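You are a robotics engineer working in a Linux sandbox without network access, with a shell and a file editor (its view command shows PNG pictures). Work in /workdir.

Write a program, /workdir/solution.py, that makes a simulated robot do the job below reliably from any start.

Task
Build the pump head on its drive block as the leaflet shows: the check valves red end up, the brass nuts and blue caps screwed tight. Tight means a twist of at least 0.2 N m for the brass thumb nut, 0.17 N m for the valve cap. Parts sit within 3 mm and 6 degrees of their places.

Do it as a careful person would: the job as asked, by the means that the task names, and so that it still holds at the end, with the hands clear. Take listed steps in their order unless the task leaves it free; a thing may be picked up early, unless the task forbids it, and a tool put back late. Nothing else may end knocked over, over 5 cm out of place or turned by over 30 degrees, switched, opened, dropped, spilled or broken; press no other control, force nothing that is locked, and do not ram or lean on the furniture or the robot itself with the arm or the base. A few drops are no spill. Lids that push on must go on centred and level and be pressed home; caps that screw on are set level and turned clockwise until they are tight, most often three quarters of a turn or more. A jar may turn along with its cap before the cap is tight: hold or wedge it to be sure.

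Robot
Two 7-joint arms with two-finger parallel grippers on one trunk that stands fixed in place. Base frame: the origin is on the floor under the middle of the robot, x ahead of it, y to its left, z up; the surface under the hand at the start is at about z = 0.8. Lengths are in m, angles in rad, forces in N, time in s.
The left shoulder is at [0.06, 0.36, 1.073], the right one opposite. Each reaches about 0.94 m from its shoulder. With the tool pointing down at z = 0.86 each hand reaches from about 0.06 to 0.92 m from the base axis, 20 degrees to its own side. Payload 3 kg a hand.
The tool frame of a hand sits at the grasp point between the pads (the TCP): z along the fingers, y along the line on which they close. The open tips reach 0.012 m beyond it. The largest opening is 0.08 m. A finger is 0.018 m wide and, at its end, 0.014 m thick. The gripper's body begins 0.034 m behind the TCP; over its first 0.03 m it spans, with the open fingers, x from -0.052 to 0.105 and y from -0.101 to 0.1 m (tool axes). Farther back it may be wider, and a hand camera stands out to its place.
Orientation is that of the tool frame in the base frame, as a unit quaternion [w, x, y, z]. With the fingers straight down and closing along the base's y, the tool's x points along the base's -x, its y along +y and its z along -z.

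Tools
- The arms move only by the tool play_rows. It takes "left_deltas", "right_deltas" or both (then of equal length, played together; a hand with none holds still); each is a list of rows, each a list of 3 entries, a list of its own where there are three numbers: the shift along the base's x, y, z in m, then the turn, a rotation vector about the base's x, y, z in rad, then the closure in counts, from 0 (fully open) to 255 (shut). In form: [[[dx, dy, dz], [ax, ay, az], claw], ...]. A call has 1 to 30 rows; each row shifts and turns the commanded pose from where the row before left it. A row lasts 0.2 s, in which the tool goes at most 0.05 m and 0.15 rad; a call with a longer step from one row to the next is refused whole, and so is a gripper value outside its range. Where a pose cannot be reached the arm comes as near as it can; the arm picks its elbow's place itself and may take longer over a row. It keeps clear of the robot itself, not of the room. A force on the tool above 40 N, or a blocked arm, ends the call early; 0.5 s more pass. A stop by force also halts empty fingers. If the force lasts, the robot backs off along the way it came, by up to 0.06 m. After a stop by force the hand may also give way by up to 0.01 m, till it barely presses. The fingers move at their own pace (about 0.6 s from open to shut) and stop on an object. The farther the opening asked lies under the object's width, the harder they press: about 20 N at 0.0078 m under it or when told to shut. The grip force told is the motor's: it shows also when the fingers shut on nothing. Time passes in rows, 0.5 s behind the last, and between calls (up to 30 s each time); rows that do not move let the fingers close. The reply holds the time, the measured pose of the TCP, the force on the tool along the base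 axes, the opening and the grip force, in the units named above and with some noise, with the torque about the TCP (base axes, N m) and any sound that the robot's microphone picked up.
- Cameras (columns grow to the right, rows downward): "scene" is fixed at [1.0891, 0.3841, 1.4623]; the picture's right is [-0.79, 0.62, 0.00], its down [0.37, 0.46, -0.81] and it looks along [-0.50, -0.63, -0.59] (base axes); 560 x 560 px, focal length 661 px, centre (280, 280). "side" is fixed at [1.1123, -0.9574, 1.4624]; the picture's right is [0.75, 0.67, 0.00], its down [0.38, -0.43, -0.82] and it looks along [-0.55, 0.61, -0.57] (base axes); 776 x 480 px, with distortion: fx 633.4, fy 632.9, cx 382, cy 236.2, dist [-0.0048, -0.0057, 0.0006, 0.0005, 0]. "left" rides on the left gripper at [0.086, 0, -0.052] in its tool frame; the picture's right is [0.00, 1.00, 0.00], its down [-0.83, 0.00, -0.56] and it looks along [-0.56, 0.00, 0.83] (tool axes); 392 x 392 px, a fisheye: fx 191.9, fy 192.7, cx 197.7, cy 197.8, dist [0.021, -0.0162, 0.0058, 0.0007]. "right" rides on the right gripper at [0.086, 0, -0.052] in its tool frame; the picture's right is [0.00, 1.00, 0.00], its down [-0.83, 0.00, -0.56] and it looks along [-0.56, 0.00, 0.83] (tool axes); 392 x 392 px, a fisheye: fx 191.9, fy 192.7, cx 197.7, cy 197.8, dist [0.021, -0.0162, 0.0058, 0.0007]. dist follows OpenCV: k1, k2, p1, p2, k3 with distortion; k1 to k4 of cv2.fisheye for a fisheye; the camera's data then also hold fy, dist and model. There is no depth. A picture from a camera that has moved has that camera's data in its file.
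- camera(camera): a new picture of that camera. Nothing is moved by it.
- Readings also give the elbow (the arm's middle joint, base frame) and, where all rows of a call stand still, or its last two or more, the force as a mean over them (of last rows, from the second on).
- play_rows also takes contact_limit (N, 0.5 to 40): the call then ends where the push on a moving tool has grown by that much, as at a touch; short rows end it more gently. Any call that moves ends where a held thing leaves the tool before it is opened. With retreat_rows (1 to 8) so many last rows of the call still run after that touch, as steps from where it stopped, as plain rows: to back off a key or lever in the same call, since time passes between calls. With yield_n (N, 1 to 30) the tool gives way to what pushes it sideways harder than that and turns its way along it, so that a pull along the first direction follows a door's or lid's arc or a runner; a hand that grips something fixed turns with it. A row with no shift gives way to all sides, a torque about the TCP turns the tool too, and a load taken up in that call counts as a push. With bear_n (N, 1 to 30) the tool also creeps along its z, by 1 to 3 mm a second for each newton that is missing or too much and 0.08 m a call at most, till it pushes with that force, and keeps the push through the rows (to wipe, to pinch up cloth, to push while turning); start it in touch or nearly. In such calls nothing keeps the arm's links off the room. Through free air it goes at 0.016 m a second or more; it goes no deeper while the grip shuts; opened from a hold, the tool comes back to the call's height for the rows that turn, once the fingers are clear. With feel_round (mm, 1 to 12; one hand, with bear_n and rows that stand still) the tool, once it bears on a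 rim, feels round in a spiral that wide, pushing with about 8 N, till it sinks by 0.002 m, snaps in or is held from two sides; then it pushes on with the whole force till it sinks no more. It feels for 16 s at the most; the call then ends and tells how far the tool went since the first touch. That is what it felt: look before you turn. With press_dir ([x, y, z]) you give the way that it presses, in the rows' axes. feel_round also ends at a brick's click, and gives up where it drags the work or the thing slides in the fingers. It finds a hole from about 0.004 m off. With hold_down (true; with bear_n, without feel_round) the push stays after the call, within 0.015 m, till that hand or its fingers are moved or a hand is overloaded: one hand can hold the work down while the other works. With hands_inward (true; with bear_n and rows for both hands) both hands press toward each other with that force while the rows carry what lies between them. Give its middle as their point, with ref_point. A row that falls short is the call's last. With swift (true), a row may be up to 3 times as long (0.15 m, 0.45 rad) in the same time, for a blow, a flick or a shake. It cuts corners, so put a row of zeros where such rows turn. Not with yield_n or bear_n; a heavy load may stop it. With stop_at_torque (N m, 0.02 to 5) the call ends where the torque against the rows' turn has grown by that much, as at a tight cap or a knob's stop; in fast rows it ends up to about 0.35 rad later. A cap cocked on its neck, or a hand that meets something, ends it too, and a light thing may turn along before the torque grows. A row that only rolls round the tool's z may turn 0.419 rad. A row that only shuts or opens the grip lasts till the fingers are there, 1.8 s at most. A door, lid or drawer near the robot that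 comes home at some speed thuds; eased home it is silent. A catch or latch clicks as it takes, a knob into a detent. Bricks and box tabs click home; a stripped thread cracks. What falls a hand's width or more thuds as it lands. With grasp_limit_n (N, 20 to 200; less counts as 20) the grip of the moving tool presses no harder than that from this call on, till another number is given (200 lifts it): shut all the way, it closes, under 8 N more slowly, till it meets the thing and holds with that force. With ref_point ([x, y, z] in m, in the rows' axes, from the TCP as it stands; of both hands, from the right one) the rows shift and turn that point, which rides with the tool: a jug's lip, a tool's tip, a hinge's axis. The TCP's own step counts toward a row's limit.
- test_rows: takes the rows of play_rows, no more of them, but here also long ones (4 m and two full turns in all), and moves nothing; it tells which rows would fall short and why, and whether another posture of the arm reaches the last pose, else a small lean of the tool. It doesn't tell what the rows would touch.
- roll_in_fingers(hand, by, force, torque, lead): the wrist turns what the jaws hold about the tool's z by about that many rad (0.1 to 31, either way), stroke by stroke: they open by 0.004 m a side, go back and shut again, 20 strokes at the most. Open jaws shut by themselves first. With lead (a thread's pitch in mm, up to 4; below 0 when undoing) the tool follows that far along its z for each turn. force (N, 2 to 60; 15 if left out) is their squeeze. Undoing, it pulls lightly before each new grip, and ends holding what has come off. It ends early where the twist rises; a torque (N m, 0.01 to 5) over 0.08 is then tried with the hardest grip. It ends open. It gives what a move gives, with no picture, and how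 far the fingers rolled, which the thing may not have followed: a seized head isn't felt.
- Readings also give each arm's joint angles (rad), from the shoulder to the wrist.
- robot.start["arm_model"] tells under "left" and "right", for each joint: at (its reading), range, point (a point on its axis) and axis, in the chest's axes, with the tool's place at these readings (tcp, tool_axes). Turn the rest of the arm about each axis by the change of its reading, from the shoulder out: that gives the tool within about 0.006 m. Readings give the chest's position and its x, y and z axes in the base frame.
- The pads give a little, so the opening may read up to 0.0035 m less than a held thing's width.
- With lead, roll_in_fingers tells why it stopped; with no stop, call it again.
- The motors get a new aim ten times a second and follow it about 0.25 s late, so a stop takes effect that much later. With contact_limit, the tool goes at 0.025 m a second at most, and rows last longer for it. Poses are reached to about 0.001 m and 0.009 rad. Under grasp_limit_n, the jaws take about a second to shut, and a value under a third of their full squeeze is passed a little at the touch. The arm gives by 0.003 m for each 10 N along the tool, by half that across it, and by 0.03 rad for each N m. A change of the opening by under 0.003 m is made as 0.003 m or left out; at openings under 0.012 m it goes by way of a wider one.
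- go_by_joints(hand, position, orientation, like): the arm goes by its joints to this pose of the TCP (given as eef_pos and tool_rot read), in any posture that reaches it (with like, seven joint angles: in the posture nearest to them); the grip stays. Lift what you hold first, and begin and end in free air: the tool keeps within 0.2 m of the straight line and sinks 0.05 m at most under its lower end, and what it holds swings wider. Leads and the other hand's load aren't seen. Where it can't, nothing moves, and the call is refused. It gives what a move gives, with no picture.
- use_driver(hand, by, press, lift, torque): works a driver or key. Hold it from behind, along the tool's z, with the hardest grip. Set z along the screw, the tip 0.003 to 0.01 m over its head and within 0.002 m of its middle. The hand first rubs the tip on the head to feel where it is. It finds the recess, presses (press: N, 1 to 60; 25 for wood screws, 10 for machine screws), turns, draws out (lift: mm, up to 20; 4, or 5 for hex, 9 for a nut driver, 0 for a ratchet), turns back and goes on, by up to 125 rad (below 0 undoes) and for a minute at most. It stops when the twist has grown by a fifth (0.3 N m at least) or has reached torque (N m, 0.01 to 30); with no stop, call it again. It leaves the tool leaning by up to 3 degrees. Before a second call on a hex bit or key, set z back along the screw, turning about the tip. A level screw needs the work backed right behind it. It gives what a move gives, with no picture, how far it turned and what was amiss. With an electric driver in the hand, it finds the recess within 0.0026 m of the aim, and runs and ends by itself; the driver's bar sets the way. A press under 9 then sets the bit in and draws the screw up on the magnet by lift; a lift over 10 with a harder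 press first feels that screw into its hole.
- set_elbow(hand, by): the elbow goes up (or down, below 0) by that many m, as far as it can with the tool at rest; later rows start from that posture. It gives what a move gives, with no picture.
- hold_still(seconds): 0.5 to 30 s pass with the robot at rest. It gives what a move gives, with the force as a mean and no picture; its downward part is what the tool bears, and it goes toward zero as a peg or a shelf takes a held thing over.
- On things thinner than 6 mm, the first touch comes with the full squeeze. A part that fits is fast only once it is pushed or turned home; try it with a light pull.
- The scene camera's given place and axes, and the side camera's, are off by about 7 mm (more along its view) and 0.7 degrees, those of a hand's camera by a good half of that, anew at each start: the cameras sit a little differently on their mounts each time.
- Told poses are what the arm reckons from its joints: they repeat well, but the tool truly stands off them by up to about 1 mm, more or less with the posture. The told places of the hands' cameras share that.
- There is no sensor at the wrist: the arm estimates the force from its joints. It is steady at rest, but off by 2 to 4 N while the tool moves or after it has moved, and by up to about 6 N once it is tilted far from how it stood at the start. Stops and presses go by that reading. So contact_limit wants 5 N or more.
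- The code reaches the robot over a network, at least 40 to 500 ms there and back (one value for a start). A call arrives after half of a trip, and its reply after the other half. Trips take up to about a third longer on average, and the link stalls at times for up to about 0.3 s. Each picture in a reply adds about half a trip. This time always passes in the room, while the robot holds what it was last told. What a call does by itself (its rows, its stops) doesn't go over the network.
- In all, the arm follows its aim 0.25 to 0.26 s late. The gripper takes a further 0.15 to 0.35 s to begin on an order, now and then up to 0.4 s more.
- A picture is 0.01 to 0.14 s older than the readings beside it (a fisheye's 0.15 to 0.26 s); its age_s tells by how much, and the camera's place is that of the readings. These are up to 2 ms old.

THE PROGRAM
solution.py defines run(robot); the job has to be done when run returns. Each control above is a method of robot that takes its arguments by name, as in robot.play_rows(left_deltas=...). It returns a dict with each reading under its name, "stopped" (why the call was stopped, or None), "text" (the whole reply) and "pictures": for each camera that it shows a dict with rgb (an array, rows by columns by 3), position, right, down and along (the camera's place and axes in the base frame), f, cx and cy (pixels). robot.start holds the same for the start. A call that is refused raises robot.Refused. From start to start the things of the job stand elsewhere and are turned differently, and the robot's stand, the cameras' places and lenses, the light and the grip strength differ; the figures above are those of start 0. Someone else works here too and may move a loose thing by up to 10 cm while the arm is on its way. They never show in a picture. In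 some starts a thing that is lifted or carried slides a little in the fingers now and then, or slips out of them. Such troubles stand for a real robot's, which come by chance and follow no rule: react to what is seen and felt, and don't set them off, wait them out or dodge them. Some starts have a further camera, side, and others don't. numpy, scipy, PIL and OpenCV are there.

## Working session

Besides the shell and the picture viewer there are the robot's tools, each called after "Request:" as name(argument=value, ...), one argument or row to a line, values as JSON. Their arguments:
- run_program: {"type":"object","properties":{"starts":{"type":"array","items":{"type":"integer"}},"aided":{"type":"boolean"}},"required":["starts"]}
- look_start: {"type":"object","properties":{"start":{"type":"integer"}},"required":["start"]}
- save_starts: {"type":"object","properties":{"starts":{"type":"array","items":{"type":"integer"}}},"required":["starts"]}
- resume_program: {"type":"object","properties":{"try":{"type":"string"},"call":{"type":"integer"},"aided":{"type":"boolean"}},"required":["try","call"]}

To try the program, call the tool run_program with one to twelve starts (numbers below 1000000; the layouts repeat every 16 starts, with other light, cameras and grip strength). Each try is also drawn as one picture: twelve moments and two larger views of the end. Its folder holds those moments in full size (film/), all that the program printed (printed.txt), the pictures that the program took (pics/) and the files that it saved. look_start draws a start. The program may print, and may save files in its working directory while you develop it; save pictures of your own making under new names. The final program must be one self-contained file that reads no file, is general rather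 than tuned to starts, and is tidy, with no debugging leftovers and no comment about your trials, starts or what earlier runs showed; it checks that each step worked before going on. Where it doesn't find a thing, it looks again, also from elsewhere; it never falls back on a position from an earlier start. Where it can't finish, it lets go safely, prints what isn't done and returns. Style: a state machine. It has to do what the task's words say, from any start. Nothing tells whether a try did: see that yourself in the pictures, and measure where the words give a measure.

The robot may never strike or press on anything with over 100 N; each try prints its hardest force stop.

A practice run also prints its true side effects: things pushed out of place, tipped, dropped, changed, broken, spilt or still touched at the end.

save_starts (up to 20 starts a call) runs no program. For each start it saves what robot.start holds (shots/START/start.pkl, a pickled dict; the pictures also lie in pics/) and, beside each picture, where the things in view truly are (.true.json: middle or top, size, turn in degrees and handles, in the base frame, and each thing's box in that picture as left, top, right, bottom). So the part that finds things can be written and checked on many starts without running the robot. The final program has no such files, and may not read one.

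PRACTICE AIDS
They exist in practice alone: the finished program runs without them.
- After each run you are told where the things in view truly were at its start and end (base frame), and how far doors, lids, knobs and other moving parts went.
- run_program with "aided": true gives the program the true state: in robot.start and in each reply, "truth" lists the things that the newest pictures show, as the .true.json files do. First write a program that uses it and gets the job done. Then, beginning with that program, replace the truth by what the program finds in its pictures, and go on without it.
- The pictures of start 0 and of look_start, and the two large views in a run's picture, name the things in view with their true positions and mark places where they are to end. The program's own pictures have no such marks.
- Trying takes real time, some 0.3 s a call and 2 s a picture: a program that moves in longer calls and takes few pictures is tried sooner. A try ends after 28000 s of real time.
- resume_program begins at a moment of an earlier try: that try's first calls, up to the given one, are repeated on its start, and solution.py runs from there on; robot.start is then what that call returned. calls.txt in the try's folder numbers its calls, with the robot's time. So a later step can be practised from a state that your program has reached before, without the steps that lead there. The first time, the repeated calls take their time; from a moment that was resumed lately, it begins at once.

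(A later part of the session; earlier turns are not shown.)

```bash
cd /workdir && ls && ls src dev runs old && wc -l src/* && cat src/00_head* src/10_shapes*
```

```text
__pycache__
dev
old
pics
runs
shots
solution.py
src
start0
v
dev:
aided.py
base.py
blind.py
build.sh
calls.py
corr0.pkl
d1.py
d2.py
d3.py
data.py
dropdata.py
e_cap.py
e_far.py
e_hand.py
e_high.py
e_mech.py
e_noise.py
e_nut.py
e_sem.py
ed.py
f1.py
f2.py
far.py
h1.py
k1.py
k2.py
keys.py
lib.py
m0.py
mock.py
ortho.py
p1.py
p2.py
plans.py
rec.py
s1.py
s2.py
s3.py
show.py
skip.py
t1.py
tail.py
top.py
v1.py
z1.py

old:
src_a
src_b
v25

runs:
002_start4
003_start0
004_start0
005_start0
006_start0
006_start1
006_start6
006_start7
007_start0
007_start6
008_start0
008_start1
008_start2
008_start3
008_start5
008_start7
008_start9
009_start0
010_start0
011_start4
012_start4
013_start0
014_start0
015_start0
016_start0
017_start0
018_start0
019_start0
020_start0
021_start0
022_start1
022_start15
022_start9
023_start1
023_start12
023_start15
024_start0
024_start1
024_start12
024_start13
024_start15
024_start2
024_start3
024_start4
024_start5
024_start6
024_start7
024_start9
025_start0
025_start2
025_start7
025_start9
026_start0
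026_start1
026_start10
026_start11
026_start12
026_start13
026_start14
026_start3
026_start4
026_start5
026_start6
026_start8

src:
00_head.py
10_shapes.py
20_view.py
30_find.py
35_scene.py
40_arm.py
50_plan.py
60_job.py
   88 src/00_head.py
  209 src/10_shapes.py
  252 src/20_view.py
  188 src/30_find.py
  145 src/35_scene.py
  374 src/40_arm.py
  169 src/50_plan.py
  612 src/60_job.py
 2037 total
"""Builds the pump head on its drive block, in the order of the leaflet.

The hand cameras find the parts by their colours and outlines, and are calibrated on the
drive block.  A state machine then takes each part through the same stages: locate it, bring
it within easy reach if need be, pick it, fit it, and check the result.
Lengths are in metres, angles in radians, poses are 4 x 4 matrices in the base frame.
"""
import copy
import functools
import itertools
import math
from collections import namedtuple

import cv2
import numpy as np
from scipy.spatial import KDTree
from scipy.spatial.transform import Rotation

BENCH = 0.8
UP = np.array([0.0, 0.0, 1.0])


class Trouble(Exception):
    """A step did not go as planned."""


# ---------------------------------------------------------------------------- geometry

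def frame(shift=(0, 0, 0), turn=(0, 0, 0)):
    pose = np.eye(4)
    pose[:3, :3] = Rotation.from_rotvec(turn).as_matrix()
    pose[:3, 3] = shift
    return pose


def upright(x, y, z, yaw=0.0):
    return frame((x, y, z), (0, 0, yaw))


def inverse(pose):
    return np.linalg.inv(pose)


def apply(pose, points):
    return np.asarray(points) @ pose[:3, :3].T + pose[:3, 3]


def nudged(pose, shift=(0, 0, 0), turn=(0, 0, 0), about=None):
    """The pose turned about a point (its own origin if none) and shifted, in base axes."""
    about = pose[:3, 3] if about is None else about
    return frame(about + np.asarray(shift), turn) @ frame(-about) @ pose


def turn_between(a, b):
    return Rotation.from_matrix(b[:3, :3] @ a[:3, :3].T).as_rotvec()


def yaw_of(pose):
    return math.atan2(pose[1, 0], pose[0, 0])


def tilt_of(pose):
    return math.acos(min(1.0, max(-1.0, pose[2, 2])))


def wrap(angle):
    return (angle + math.pi) % math.tau - math.pi


def norm(vectors):
    return np.linalg.norm(vectors, axis=-1)


def unit(vectors):
    return vectors / (norm(vectors)[..., None] + 1e-12)


def grid_of(*axes):
    return np.array(list(itertools.product(*axes)))


def bearing(start, end):
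    return math.atan2(end[1] - start[1], end[0] - start[0])


def heading(angle):
    return np.stack([np.cos(angle), np.sin(angle), np.zeros_like(angle, dtype=float)], -1)


# ---------------------------------------------------------------------------- shapes

def ring(radius, z, pitch):
    """Points on a circle, with their tangents and outward normals."""
    count = max(12, round(math.tau * radius / pitch))
    out = heading(np.arange(count) * math.tau / count)
    return radius * out + z * UP, np.cross(UP, out), out


def segment(a, b, out, pitch):
    """Points on a line, with their tangents and outward normals."""
    count = max(2, round(norm(b - a) / pitch))
    along = (np.arange(count)[:, None] + 0.5) / count
    return a + along * (b - a), np.tile(unit(b - a), (count, 1)), np.tile(out, (count, 1))


def slab(start, step, low, high):
    """Where start + t * step enters and leaves the interval from low to high."""
    step = np.where(np.abs(step) < 1e-9, 1e-9, step)
    a, b = (low - start) / step, (high - start) / step
    return np.minimum(a, b), np.maximum(a, b)


class Box:
    """A box on the z axis of its place.  `edges` names the outlines that show well."""
    dark = False

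    def __init__(self, length, width, z0, z1, edges="", place=None, pitch=0.004):
        self.low = np.array([-length / 2, -width / 2, z0])
        self.high = np.array([length / 2, width / 2, z1])
        self.edges, self.pitch = edges.split(), pitch
        self.place = np.eye(4) if place is None else place

    def outline(self, eye):
        for name, z in (("top", self.high[2]), ("foot", self.low[2])):
            if name not in self.edges:
                continue
            for out in heading(np.arange(4) * math.pi / 2):
                along = np.cross(UP, out)
                middle = out * self.high + z * UP
                half = along * (abs(along @ self.high) - 0.005)
                yield segment(middle - half, middle + half, out, self.pitch)

    def hides(self, points, eye, grown):
        enter, leave = slab(points, eye - points, self.low - grown, self.high + grown)
        return np.maximum(enter.max(1), 0) < np.minimum(leave.min(1), 1)

    def cloud(self):
        counts = np.ceil((self.high - self.low) / (2 * self.pitch)).astype(int) + 1
        grid = grid_of(*map(np.linspace, self.low, self.high, counts))
        return grid[(np.isclose(grid, self.low) | np.isclose(grid, self.high)).any(1)]


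class Rod:
    """A cylinder along the z axis of its place."""
    dark = False

    def __init__(self, x, radius, z0, z1, edges="", turn=(0, 0, 0), z=0.0):
        self.radius, self.z0, self.z1, self.edges = radius, z0, z1, edges.split()
        self.place = frame((x, 0, z), turn)

    def outline(self, eye):
        if "top" in self.edges:
            yield ring(self.radius, self.z1, 0.002)
        if "foot" in self.edges:
            yield ring(self.radius, self.z0, 0.002)
        away = math.hypot(eye[0], eye[1])
        if "side" in self.edges and away > 2 * self.radius:
            for sign in (-1, 1):
                out = heading(math.atan2(eye[1], eye[0]) + sign * math.acos(self.radius / away))
                foot = out * self.radius
                yield segment(foot + self.z0 * UP, foot + self.z1 * UP, out, 0.003)

    def hides(self, points, eye, grown):
        step = eye - points
        enter, leave = slab(points[:, 2], step[:, 2], self.z0 - grown, self.z1 + grown)
        a = (step[:, :2] ** 2).sum(1) + 1e-12
        b = (step[:, :2] * points[:, :2]).sum(1) / a
        root = b * b - ((points[:, :2] ** 2).sum(1) - (self.radius + grown) ** 2) / a
        half = np.sqrt(np.maximum(root, 0))
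        enter = np.maximum(np.maximum(enter, -b - half), 0)
        return (root > 0) & (enter < np.minimum(np.minimum(leave, half - b), 1))

    def cloud(self):
        levels = np.linspace(self.z0, self.z1, math.ceil((self.z1 - self.z0) / 0.008) + 1)
        return np.vstack([ring(self.radius, z, 0.005)[0] for z in levels])


class Hole:
    """The dark mouth of a bore in a face that looks up (or down)."""
    dark = True

    def __init__(self, x, radius, z, facing=1):
        self.radius, self.facing, self.place = radius, facing, frame((x, 0, z))

    def outline(self, eye):
        if self.facing * unit(eye)[2] > 0.35:
            yield ring(self.radius, 0.0, 0.0015)


class Shape:
    """A kind of thing: its solids and holes, and the colour of its `painted` solids."""

    def __init__(self, name, solids, holes=(), colour=None, painted=None, is_round=False):
        self.name, self.solids, self.holes = name, list(solids), list(holes)
        self.colour, self.is_round = colour, is_round
        self.painted = self.solids if painted is None else self.solids[:painted]
        self.cloud = np.vstack([apply(s.place, s.cloud()) for s in self.solids])
        self.low, self.high = self.cloud.min(0), self.cloud.max(0)
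        self.middle = (self.low + self.high) / 2
        self.radius = norm(self.cloud - self.middle).max()
        self.height = self.high[2]

    def hides(self, points, eye, grown, solids=None):
        hidden = np.zeros(len(points), bool)
        for solid in self.solids if solids is None else solids:
            into = inverse(solid.place)
            hidden |= solid.hides(apply(into, points), apply(into, eye), grown)
        return hidden

    def outline(self, eye):
        """Edge points seen from `eye`, their tangents and normals, and which rim a hole."""
        found = []
        for piece in self.solids + self.holes:
            turn = piece.place[:3, :3].T
            for points, along, out in piece.outline(apply(inverse(piece.place), eye)):
                found.append((apply(piece.place, points), along @ turn, out @ turn,
                              np.full(len(points), piece.dark)))
        columns = [np.concatenate(column) for column in zip(*found)]
        shown = ~self.hides(columns[0], eye, -0.0003)
        return [column[shown] for column in columns]


BORE_X, STUD_X = 0.025, 0.068
BOTH = (-1, 1)
BLOCK = Shape(
    "drive block",
    [Box(0.2, 0.11, 0, 0.012, "top"), Box(0.16, 0.046, 0.012, 0.05, "top")]
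    + [Rod(s * STUD_X, 0.0029, 0.05, 0.105, "side") for s in BOTH],
    [Hole(s * BORE_X, 0.0077, 0.05) for s in BOTH], "green", 1)
PISTON = Shape(
    "piston",
    [Rod(0, 0.0068, 0, 0.036, "top side"), Rod(0, 0.0025, 0.036, 0.066, "top side")],
    is_round=True)
PLATE = Shape(
    "wash plate", [Box(0.156, 0.032, 0, 0.018, "top")],
    [Hole(s * x, r, 0.018) for s in BOTH for x, r in ((STUD_X, 0.0034), (BORE_X, 0.003))], "tan")
SEAL = Shape(
    "piston seal", [Rod(0, 0.0069, 0, 0.0088, "top foot side")], [Hole(0, 0.0028, 0.0088)],
    "orange", is_round=True)
HEAD = Shape(
    "pump head",
    [Box(0.156, 0.032, 0, 0.028, "top")]
    + [Rod(s * BORE_X, 0.0079, 0.028, 0.042, "top side") for s in BOTH],
    [Hole(s * x, r, z) for s in BOTH
     for x, r, z in ((STUD_X, 0.0034, 0.028), (BORE_X, 0.0053, 0.0417))])
NUT = Shape(
    "brass thumb nut", [Rod(0, 0.0128, 0.005, 0.017, "top side"), Rod(0, 0.008, 0, 0.005)],
    [Hole(0, 0.0033, 0.017)], "brass", is_round=True)
VALVE = Shape(
    "check valve",
    [Rod(0, 0.0049, 0.016, 0.024, "top foot side"), Rod(0, 0.0049, 0, 0.016, "side")],
    colour="red", painted=1, is_round=True)
CAP = Shape(
    "valve cap", [Rod(0, 0.0113, 0, 0.026, "top foot side")], [Hole(0, 0.0031, 0.0255)],
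    "blue", is_round=True)
LINK = Shape(
    "link capillary",
    [Rod(s * BORE_X, 0.0065, 0.008, 0.024, "top foot side") for s in BOTH]
    + [Rod(s * BORE_X, 0.0027, 0, 0.008) for s in BOTH]
    + [Rod(s * BORE_X, 0.0015, 0.024, 0.04) for s in BOTH]
    + [Rod(0, 0.0015, -0.019, 0.019, "side", (0, math.pi / 2, 0), 0.0452)],
    colour="tan", painted=2)
PISTON_HOLDER = Shape(
    "piston holder", [Box(0.189, 0.04, 0, 0.02, "top")],
    [Hole(x, 0.0033, 0.02) for x in (0.025, 0.075)], "white")
VALVE_HOLDER = Shape(
    "valve holder", [Box(0.075, 0.036, 0, 0.015, "top")],
    [Hole(s * 0.02, 0.0056, 0.015) for s in BOTH], "white")
LEAFLET = Shape(
    "leaflet",
    [Box(0.42, 0.298, -0.002, 0, "top", frame((0, -0.0215, 0.1345), (math.pi / 3, 0, 0)), 0.008),
     Box(0.42, 0.19, 0, 0.003, "top", pitch=0.01),
     Box(0.26, 0.08, 0, 0.15, "", frame((0, 0.04, 0)), 0.01)],
    colour="white", painted=1)


class Thing:
    """One thing on the bench, in a hand or on the block."""

    def __init__(self, shape, pose):
        self.shape, self.pose = shape, pose
        self.fitted = self.fast = False

    @property
    def middle(self):
        return apply(self.pose, self.shape.middle)

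    def cloud(self):
        return apply(self.pose, self.shape.cloud)

    def hides(self, points, eye, grown=0.0005):
        sight = unit(points - eye)
        if norm(np.cross(sight, self.middle - eye)).min(initial=1.0) > self.shape.radius:
            return np.zeros(len(points), bool)
        into = inverse(self.pose)
        return self.shape.hides(apply(into, points), apply(into, eye), grown)
```

```bash
cd /workdir && cat src/20_view* src/30_find*
```

```text
# ---------------------------------------------------------------------------- pictures

CAMERA_AT = np.array([0.0865, 0.0, -0.052])
CAMERA_SLANT = 0.597


def finger_boxes(opening):
    """The fingers in the tool frame, as (low corner, high corner)."""
    boxes = []
    for sign in BOTH:
        for wide, inner, outer, z0, z1 in ((0.0092, 0, 0.014, -0.012, 0.012),
                                           (0.0115, 0.003, 0.021, -0.018, -0.008),
                                           (0.0115, 0.003, 0.028, -0.034, -0.018)):
            y0, y1 = sorted(sign * (opening / 2 + y) for y in (inner, outer))
            boxes.append((np.array([-wide, y0, z0]), np.array([wide, y1, z1])))
    return boxes


PALM = (np.array([-0.032, -0.102, -0.1]), np.array([0.032, 0.102, -0.034]))
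PALM_SPOTS = np.array([(0.028, y, z) for y in np.linspace(-0.012, 0.012, 9) for z in (-0.052, -0.058)])
# The hue of each paint and its latitude, in degrees, and the chroma from which it counts.
PAINTS = {"red": (2, 8, 22), "orange": (18, 7, 30), "brass": (43, 7, 35), "tan": (37, 9, 14),
          "green": (107, 25, 6), "blue": (-136, 20, 22)}


def sample(image, pixels, order=cv2.INTER_LINEAR):
    """The image's values at any array of pixel places."""
    flat = pixels.reshape(-1, 2).astype(np.float32)
    padded = np.zeros((max(1, math.ceil(len(flat) / 512)) * 512, 2), np.float32)
    padded[:len(flat)] = flat
    values = cv2.remap(image, padded.reshape(-1, 512, 2), None, order,
                       borderMode=cv2.BORDER_REPLICATE)
    values = values.reshape(len(padded), -1)[:len(flat)]
    return values.reshape(pixels.shape[:-1] + image.shape[2:])


class Mount:
    """How a hand camera truly sits, against its told place: shift and turn in its own axes."""

    def __init__(self):
        self.error = np.zeros(6)
        self.pose = np.eye(4)
        self.told, self.count = np.eye(4), 0

    def remember(self, told):
        """Averages the camera's told place in the tool frame, for the readings are noisy."""
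        self.count += 1
        self.told = nudged(self.told, (told - self.told)[:3, 3] / self.count,
                           turn_between(self.told, told) / self.count)

    def correct(self, step):
        self.error = self.error + step
        self.pose = frame(self.error[:3], self.error[3:])


class Picture:
    """Pixels, with their colours balanced on the white palm of the hand, and maps made of them."""

    def __init__(self, rgb, palm):
        self.pixels = np.ascontiguousarray(np.asarray(rgb)[..., :3], np.uint8)
        white = np.median(sample(self.pixels, palm), 0) + 1
        self.brightness = white.mean()
        self.gains = (self.brightness / white).astype(np.float32)

    def slopes(self):
        smooth = cv2.GaussianBlur(self.pixels * self.gains, (0, 0), 0.6)
        return [cv2.Scharr(smooth, -1, *way, scale=1 / 32) for way in ((1, 0), (0, 1))]

    @functools.lru_cache(maxsize=40)
    def map(self, kind):
        """The likeness to a paint or, for "edges", the products of the slopes."""
        red, green, blue = cv2.split(self.pixels * self.gains)
        if kind == "edges":
            gx, gy = self.slopes()
            values = cv2.merge([(a * b).sum(-1) for a, b in ((gx, gx), (gx, gy), (gy, gy))])
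        elif kind == "white":
            light = cv2.morphologyEx(green, cv2.MORPH_CLOSE, np.ones((5, 5)))
            values = np.clip((light / self.brightness - 0.45) / 0.25, 0, 1)
        else:
            hue, latitude, least = PAINTS[kind]
            chroma = red - (green + blue) / 2 + 0.866j * (green - blue)
            off = np.angle(chroma * np.exp(-1j * math.radians(hue)), deg=True) / latitude
            power = np.abs(chroma) ** 2
            values = np.exp(-0.5 * off ** 2) * power / (power + least ** 2)
        return cv2.GaussianBlur(values.astype(np.float32), (0, 0), 0.7)

    def edge_choices(self, pixels, normals, dark, reach):
        """Edges across each normal, within `reach` pixels: their offsets and their merits."""
        steps = np.arange(-math.ceil(2 * reach) - 1, math.ceil(2 * reach) + 2) / 2
        places = pixels[:, None] + steps[:, None] * normals[:, None]
        gx, gy = (sample(slope, places, cv2.INTER_CUBIC) for slope in self.slopes())
        nx, ny = normals[:, 0, None, None], normals[:, 1, None, None]
        across = gx * nx + gy * ny
        strength = norm(across)
        before, here, after = strength[:, :-2], strength[:, 1:-1], strength[:, 2:]
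        peak = (here > before) & (here >= after)
        peak &= ~dark[:, None] | (across.sum(-1)[:, 1:-1] > 0)
        offsets = steps[1:-1] + peak * 0.25 * (after - before) / np.maximum(
            2 * here - before - after, 1e-6)
        clean = np.maximum(here - 1.2 * norm(gx * ny - gy * nx)[:, 1:-1] - 2.0, 0)
        return offsets, peak * clean / (clean + 8.0)


class View:
    """A picture of a hand camera, with the hand's state when it was taken."""

    def __init__(self, shot, mount, tool, opening):
        left, _, right = np.linalg.svd(np.array([shot[k] for k in ("right", "down", "along")]).T)
        self.told = frame(shot["position"])
        self.told[:3, :3] = left @ right
        mount.remember(inverse(tool) @ self.told)
        self.mount, self.tool, self.opening = mount, self.told @ inverse(mount.told), opening
        self.focal = np.array([shot["f"], shot["fy"]])
        self.centre = np.array([shot["cx"], shot["cy"]])
        self.lens = np.append(np.asarray(shot["dist"])[3::-1], 1.0)
        self.picture = Picture(shot["rgb"], self.project(apply(self.tool, PALM_SPOTS)))

    @property
    def pose(self):
        return self.told @ self.mount.pose

    @property
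    def eye(self):
        return self.pose[:3, 3]

    def in_hand(self):
        """The same view with the tool frame for its world."""
        view = copy.copy(self)
        view.told, view.tool = inverse(self.tool) @ self.told, np.eye(4)
        return view

    def project(self, points):
        local = apply(inverse(self.pose), points)
        aside = np.hypot(local[..., 0], local[..., 1]) + 1e-12
        angle = np.arctan2(aside, local[..., 2])
        scale = angle * np.polyval(self.lens, angle * angle) / aside
        return local[..., :2] * scale[..., None] * self.focal + self.centre

    def shows(self, points, margin=3.0):
        """Which points lie in the picture and are not behind the hand."""
        pixels = self.project(points)
        last = np.array(self.picture.pixels.shape[1::-1]) - 1 - margin
        shown = ((pixels > margin) & (pixels < last)).all(1)
        shown &= norm((pixels - self.centre) / self.focal) < 1.04 - margin / self.focal[0]
        into = inverse(self.tool)
        local, eye = apply(into, points[shown]), apply(into, self.eye)
        free = np.ones(len(local), bool)
        for low, high in finger_boxes(self.opening + 0.002) + [PALM]:
            enter, leave = slab(local, eye - local, low - 0.001, high + 0.001)
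            free &= np.maximum(enter.max(1), 0) >= np.minimum(leave.min(1), 1)
        shown[shown] = free
        return shown


# ---------------------------------------------------------------------------- fitting outlines

ON_BENCH = np.array([0.01, 0.01, 0.0004, 0.002, 0.002, 0.2])
MOUNT_SPREAD = np.array([0.004] * 3 + [0.007] * 3)
ARM_SPREAD = np.array([0.0002] * 3 + [0.0007] * 3)
PIXEL_NOISE = 0.6


def in_sight(points, view, blockers, owner):
    """Which points of a thing show in a view, with no other thing before them."""
    shown = view.shows(points)
    for other in blockers:
        if other is not owner:
            shown &= ~other.hides(points, view.eye)
    return shown


class Match:
    """A thing's outline in one view, with the picture's edges near it."""

    def __init__(self, thing, view, blockers, reach):
        eye = view.eye
        points, along, out, dark = thing.shape.outline(apply(inverse(thing.pose), eye))
        points = apply(thing.pose, points)
        shown = in_sight(points, view, blockers, thing)
        points, self.dark, turn = points[shown], dark[shown], thing.pose[:3, :3].T
        self.pixels = view.project(points)
        slope = (view.project(points[:, None] + 1e-5 * np.eye(3)) - self.pixels[:, None]) / 1e-5
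        tangent = np.einsum("ni,nij->nj", along[shown] @ turn, slope)
        normals = unit(tangent[:, ::-1] * [1, -1])
        gain = np.einsum("nij,nj->ni", slope, normals)
        sign = np.where((gain * (out[shown] @ turn)).sum(1) < 0, -1.0, 1.0)[:, None]
        normals, gain = normals * sign, gain * sign
        self.offsets, self.merits = view.picture.edge_choices(self.pixels, normals, self.dark, reach)
        self.by_thing = np.hstack([gain, np.cross(points - thing.middle, gain)])
        axes = view.pose[:3, :3]
        self.by_camera = -np.hstack([gain @ axes, np.cross(points - eye, gain) @ axes])

    def pull(self, moved, blur):
        """Where the edges draw each point, once it has moved so far, and how firmly."""
        near = self.merits * np.exp(-0.5 * ((self.offsets - moved[:, None]) / blur) ** 2)
        total = near.sum(1) + 1e-9
        return (near * self.offsets).sum(1) / total, total / (total + 0.15)


def fit(things, views, spread=ON_BENCH, reach=5.0, blockers=(), calibrate=False, axes=None):
    """Moves the things till their outlines lie on the edges in the views.

    `spread` tells how far each may plausibly shift and turn, along `axes` (the base's if none).
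    With `calibrate` the cameras' mounts are corrected along with them.
    """
    axes = np.kron(np.eye(2), np.eye(3) if axes is None else axes)
    mounts = list(dict.fromkeys(view.mount for view in views)) if calibrate else []
    owners = list(things) + mounts + (list(views) if len(views) > 1 else [])
    slot = {owner: np.arange(6) + 6 * i for i, owner in enumerate(owners)}
    stiffness = np.diag(np.tile(ARM_SPREAD ** -2.0, len(owners)))
    so_far = np.zeros(6 * len(owners))
    for thing in things:
        stiffness[np.ix_(slot[thing], slot[thing])] = axes @ np.diag(spread ** -2.0) @ axes.T
    for mount in mounts:
        stiffness[slot[mount], slot[mount]] = MOUNT_SPREAD ** -2.0
        so_far[slot[mount]] = mount.error
    for span in (reach, max(2.5, reach / 2), 2.0):
        terms = []
        for thing, view in itertools.product(things, views):
            match = Match(thing, view, blockers, span)
            cameras = [owner for owner in (view.mount, view) if owner in slot]
            terms.append((match, np.concatenate([slot[o] for o in [thing] + cameras]),
                          np.hstack([match.by_thing] + [match.by_camera] * len(cameras))))
        step = np.zeros(len(so_far))
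        for blur in np.geomspace(0.6 * span, 0.7, 7):
            normal, force = stiffness.copy(), -stiffness @ so_far
            for match, columns, rows in terms:
                target, weight = match.pull(rows @ step[columns], blur)
                weighted = rows.T * weight / PIXEL_NOISE ** 2
                normal[np.ix_(columns, columns)] += weighted @ rows
                force[columns] += weighted @ target
            step = np.linalg.solve(normal, force)
        for thing in things:
            move = step[slot[thing]]
            thing.pose = nudged(thing.pose, move[:3], move[3:], thing.middle)
        for mount in mounts:
            mount.correct(step[slot[mount]])
        for owner in list(things) + mounts:
            so_far[slot[owner]] += step[slot[owner]]


def support(thing, views, blockers=()):
    """The share of the thing's outline that lies on edges in the views (0 if it hardly shows)."""
    found = []
    for view in views:
        match = Match(thing, view, blockers, 2.0)
        found.append(match.pull(np.zeros(len(match.pixels)), 0.7)[1])
    found = np.concatenate(found) if found else []
    return float(np.mean(found)) if len(found) >= 8 else 0.0



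# ---------------------------------------------------------------------------- finding things

CELL = 0.002
LEVEL = 0.006
WORK_AREA = (np.array([0.24, -0.8]), np.array([1.12, 0.8]))
Mark = namedtuple("Mark", "kind points weights")
Find = namedtuple("Find", "merit thing")


class Chart:
    """Maps of a patch of the bench from above, at any height, fused from several views."""
    MESH = 8

    def __init__(self, views, low, high, blockers=()):
        self.views, self.low, self.blockers = views, low, blockers
        self.size = np.ceil((high - low) / CELL / self.MESH).astype(int)
        knots = np.moveaxis(np.indices(self.size), 0, -1) * self.MESH + (self.MESH - 1) / 2
        self.knots = low + knots * CELL
        self.layers = {}

    def sightings(self, height):
        """For each view: the window that it covers, the pixel of each cell there, and its weight."""
        points = np.dstack([self.knots, np.full(self.size, BENCH + height)]).reshape(-1, 3)
        for view in self.views:
            away = norm(points - view.eye)
            weight = (view.eye[2] - BENCH - height) / away ** 3 * view.shows(points) * (away < 0.62)
            for blocker in self.blockers:
                weight[blocker.hides(points, view.eye, 0.006)] = 0
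            weight = np.maximum(weight, 0).reshape(self.size).astype(np.float32)
            x, y, wide, high = cv2.boundingRect((weight > 0).astype(np.uint8))
            if wide:
                window = np.s_[y:y + high, x:x + wide]
                pixels = view.project(points.reshape(*self.size, 3)[window]).astype(np.float32)
                yield (view, np.s_[y * self.MESH:(y + high) * self.MESH, x * self.MESH:(x + wide) * self.MESH],
                       *(cv2.resize(a, None, fx=self.MESH, fy=self.MESH) for a in (pixels, weight[window])))

    def layer(self, kind, level, stride):
        """The likeness to a paint, or the edges as complex numbers at twice their normal's angle."""
        if (kind, level, stride) not in self.layers:
            total = np.zeros(self.size * self.MESH, np.complex64 if kind == "edges" else np.float32)
            weights = np.full(total.shape, 0.5, np.float32)
            for view, window, pixels, weight in self.sightings(level * LEVEL):
                values = cv2.remap(view.picture.map(kind), pixels, None, cv2.INTER_LINEAR)
                if kind == "edges":
                    uu, uv, vv = cv2.split(values)
                    by_x, by_y = np.gradient(pixels, axis=(0, 1))
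                    u, v = np.moveaxis(by_x + 1j * by_y, -1, 0)
                    field = uu * u * u + 2 * uv * u * v + vv * v * v
                    values = field / (np.abs(field) + 1e-6) * (uu + vv) / (uu + vv + 60)
                total[window] += weight * values
                weights[window] += weight
            rows, columns = self.size * self.MESH // stride
            cells = (total / weights)[:rows * stride, :columns * stride]
            self.layers[kind, level, stride] = cells.reshape(rows, stride, columns, stride).mean((1, 3))
        return self.layers[kind, level, stride]

    def peaks(self, marks, turns, stride, count):
        """The places and turns in which marks agree best with the maps, as (score, x, y, turn)."""
        border = math.ceil(max(norm(mark.points[:, :2]).max() for mark in marks) / CELL / stride)
        rows, columns = self.size * self.MESH // stride
        padded = {}

        def shifted(kind, point):
            key = kind, round(point[2] / LEVEL)
            if key not in padded:
                padded[key] = np.pad(self.layer(*key, stride), border)
            i, j = np.rint(point[:2] / CELL / stride).astype(int) + border
            return padded[key][i:i + rows, j:j + columns]

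        best, best_turn = np.zeros((2, rows, columns), np.float32)
        for turn in turns:
            score = np.zeros((rows, columns), np.float32)
            for kind, points, weights in marks:
                weights = np.conj(weights * np.exp(2j * turn)) if kind == "edges" else weights
                for point, weight in zip(apply(upright(0, 0, 0, turn), points), weights.tolist()):
                    score += (weight * shifted(kind, point)).real
            best_turn[score > best] = turn
            best = np.maximum(best, score)
        tops = np.argwhere((best == cv2.dilate(best, np.ones((9, 9)))) & (best > 0.15))
        tops = sorted(tops, key=lambda top: -best[tuple(top)])[:count]
        return [(best[tuple(top)], *(self.low + (top * stride + (stride - 1) / 2) * CELL),
                 best_turn[tuple(top)]) for top in tops]


def thinned(points, most=60):
    return points[np.unique(np.linspace(0, len(points) - 1, most).astype(int))]


def edge_mark(shape, rest):
    """The level outlines of a shape in a resting pose, as they show from above."""
    points, along, _, _ = shape.outline(apply(inverse(rest), apply(rest, shape.middle) + UP))
    along = along @ rest[:3, :3].T
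    kept = thinned(np.flatnonzero(np.abs(along[:, 2]) < 0.3), 90)
    return Mark("edges", apply(rest, points[kept]), -(along[kept] @ [1, 1j, 0]) ** 2 / len(kept))


def top_of(solids, pose):
    return max(apply(pose @ solid.place, solid.cloud())[:, 2].max() for solid in solids)


def paint_mark(shape, pose):
    """Points within the paint of a shape, as it shows from above, and points close around it."""
    if shape is LEAFLET:
        sheet = grid_of(np.linspace(-0.23, 0.23, 11), (-0.13, -0.1, -0.06, 0, 0.08), [0])
        ahead = np.linspace((-0.19, -0.115, 0), (0.19, -0.115, 0), 9)
        local = np.vstack([apply(shape.painted[0].place, sheet), ahead])
        points, within = apply(pose, local), (np.abs(local[:, 0]) < 0.2) & (local[:, 2] > 0)
    else:
        top, middle = top_of(shape.painted, pose), apply(pose, shape.middle)
        steps = np.arange(-shape.radius - 0.008, shape.radius + 0.008, 0.0015)
        points = grid_of(middle[0] + steps, middle[1] + steps, [middle[2] - shape.radius])
        local, eye = apply(inverse(pose), points), apply(inverse(pose), middle + 100 * UP)
        within, close, about = (shape.hides(local, eye, grown, shape.painted)
                                for grown in (-0.001, 0.003, 0.006))
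        covers = [solid for solid in shape.solids if top_of([solid], pose) > top + 0.02]
        within &= ~shape.hides(local, eye, 0.0, covers)
        kept = np.append(thinned(np.flatnonzero(within), 40),
                         thinned(np.flatnonzero(about & ~close), 30))
        points, within = points[kept], within[kept]
        points[:, 2] = top - 0.004
    return Mark(shape.colour, points, np.where(within, 1 / within.sum(), -0.7 / (~within).sum()))


def best_views(thing, views, blockers):
    """The views that show a thing from nearest by."""
    points = thinned(thing.cloud(), 20)
    worth = {view: in_sight(points, view, blockers, thing).mean() / norm(thing.middle - view.eye)
             for view in views}
    best = sorted(views, key=worth.get, reverse=True)[:8 if thing.shape is LEAFLET else 4]
    return [view for view in best if worth[view] > 0]


def paint_share(thing, views, blockers):
    """How well a thing's place in the views has its colour, against its surroundings."""
    kind, points, signs = paint_mark(thing.shape, thing.pose)
    total, weights = np.zeros(len(points)), np.full(len(points), 0.3)
    for view in views:
        weight = in_sight(points, view, blockers, thing) / norm(points - view.eye) ** 2
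        total += weight * sample(view.picture.map(kind), view.project(points))
        weights += weight
    return max(0.0, total / weights @ signs)


def rating(thing, views, blockers):
    """From 0 to 1, how well the views show a thing at its pose, by its outline and its colour."""
    edges = support(thing, views, blockers)
    if thing.shape.colour is None:
        return edges
    return (edges ** 2 * paint_share(thing, views, blockers)) ** (1 / 3)


def levelled(thing, pose):
    """The pose, slid and turned on its support to where the thing has been measured."""
    middle = apply(pose, thing.shape.middle)
    return nudged(pose, (thing.middle - middle) * [1, 1, 0], turn_between(pose, thing.pose) * UP, middle)


def try_guess(shape, pose, views, blockers, spread=ON_BENCH, reach=4.0):
    """Refines a guess at a thing's pose on the views, and rates it."""
    thing = Thing(shape, pose)
    views = best_views(thing, views, blockers)
    if not views:
        return Find(0.0, thing)
    fit([thing], views, spread, reach, blockers)
    return Find(rating(thing, views, blockers), thing)


def spot(shape, chart, count, rest=np.eye(4), reach=4.0):
    """The likeliest places of a shape that rests on the bench, each refined and rated."""
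    marks = [edge_mark(shape, rest)] + ([paint_mark(shape, rest)] if shape.colour else [])
    extent = norm(marks[0].points[:, :2]).max()
    stride = 1 + int(extent / 0.06)
    standing = abs(rest[2, 2]) > 0.9
    circle = math.pi if standing and shape is not LEAFLET else math.tau
    steps = 1 if standing and shape.is_round else math.ceil(circle * extent / (1.5 * stride * CELL))
    finds = []
    for score, x, y, turn in chart.peaks(marks, np.arange(steps) * circle / steps, stride, count):
        guess = upright(x, y, BENCH, turn) @ rest
        merit, thing = try_guess(shape, guess, chart.views, chart.blockers, reach=reach)
        thing.pose = levelled(thing, guess)
        finds.append(Find((merit ** 3 * score / len(marks)) ** 0.25, thing))
    return finds


def ranked(finds):
    return sorted(finds, key=lambda find: -find.merit)
```

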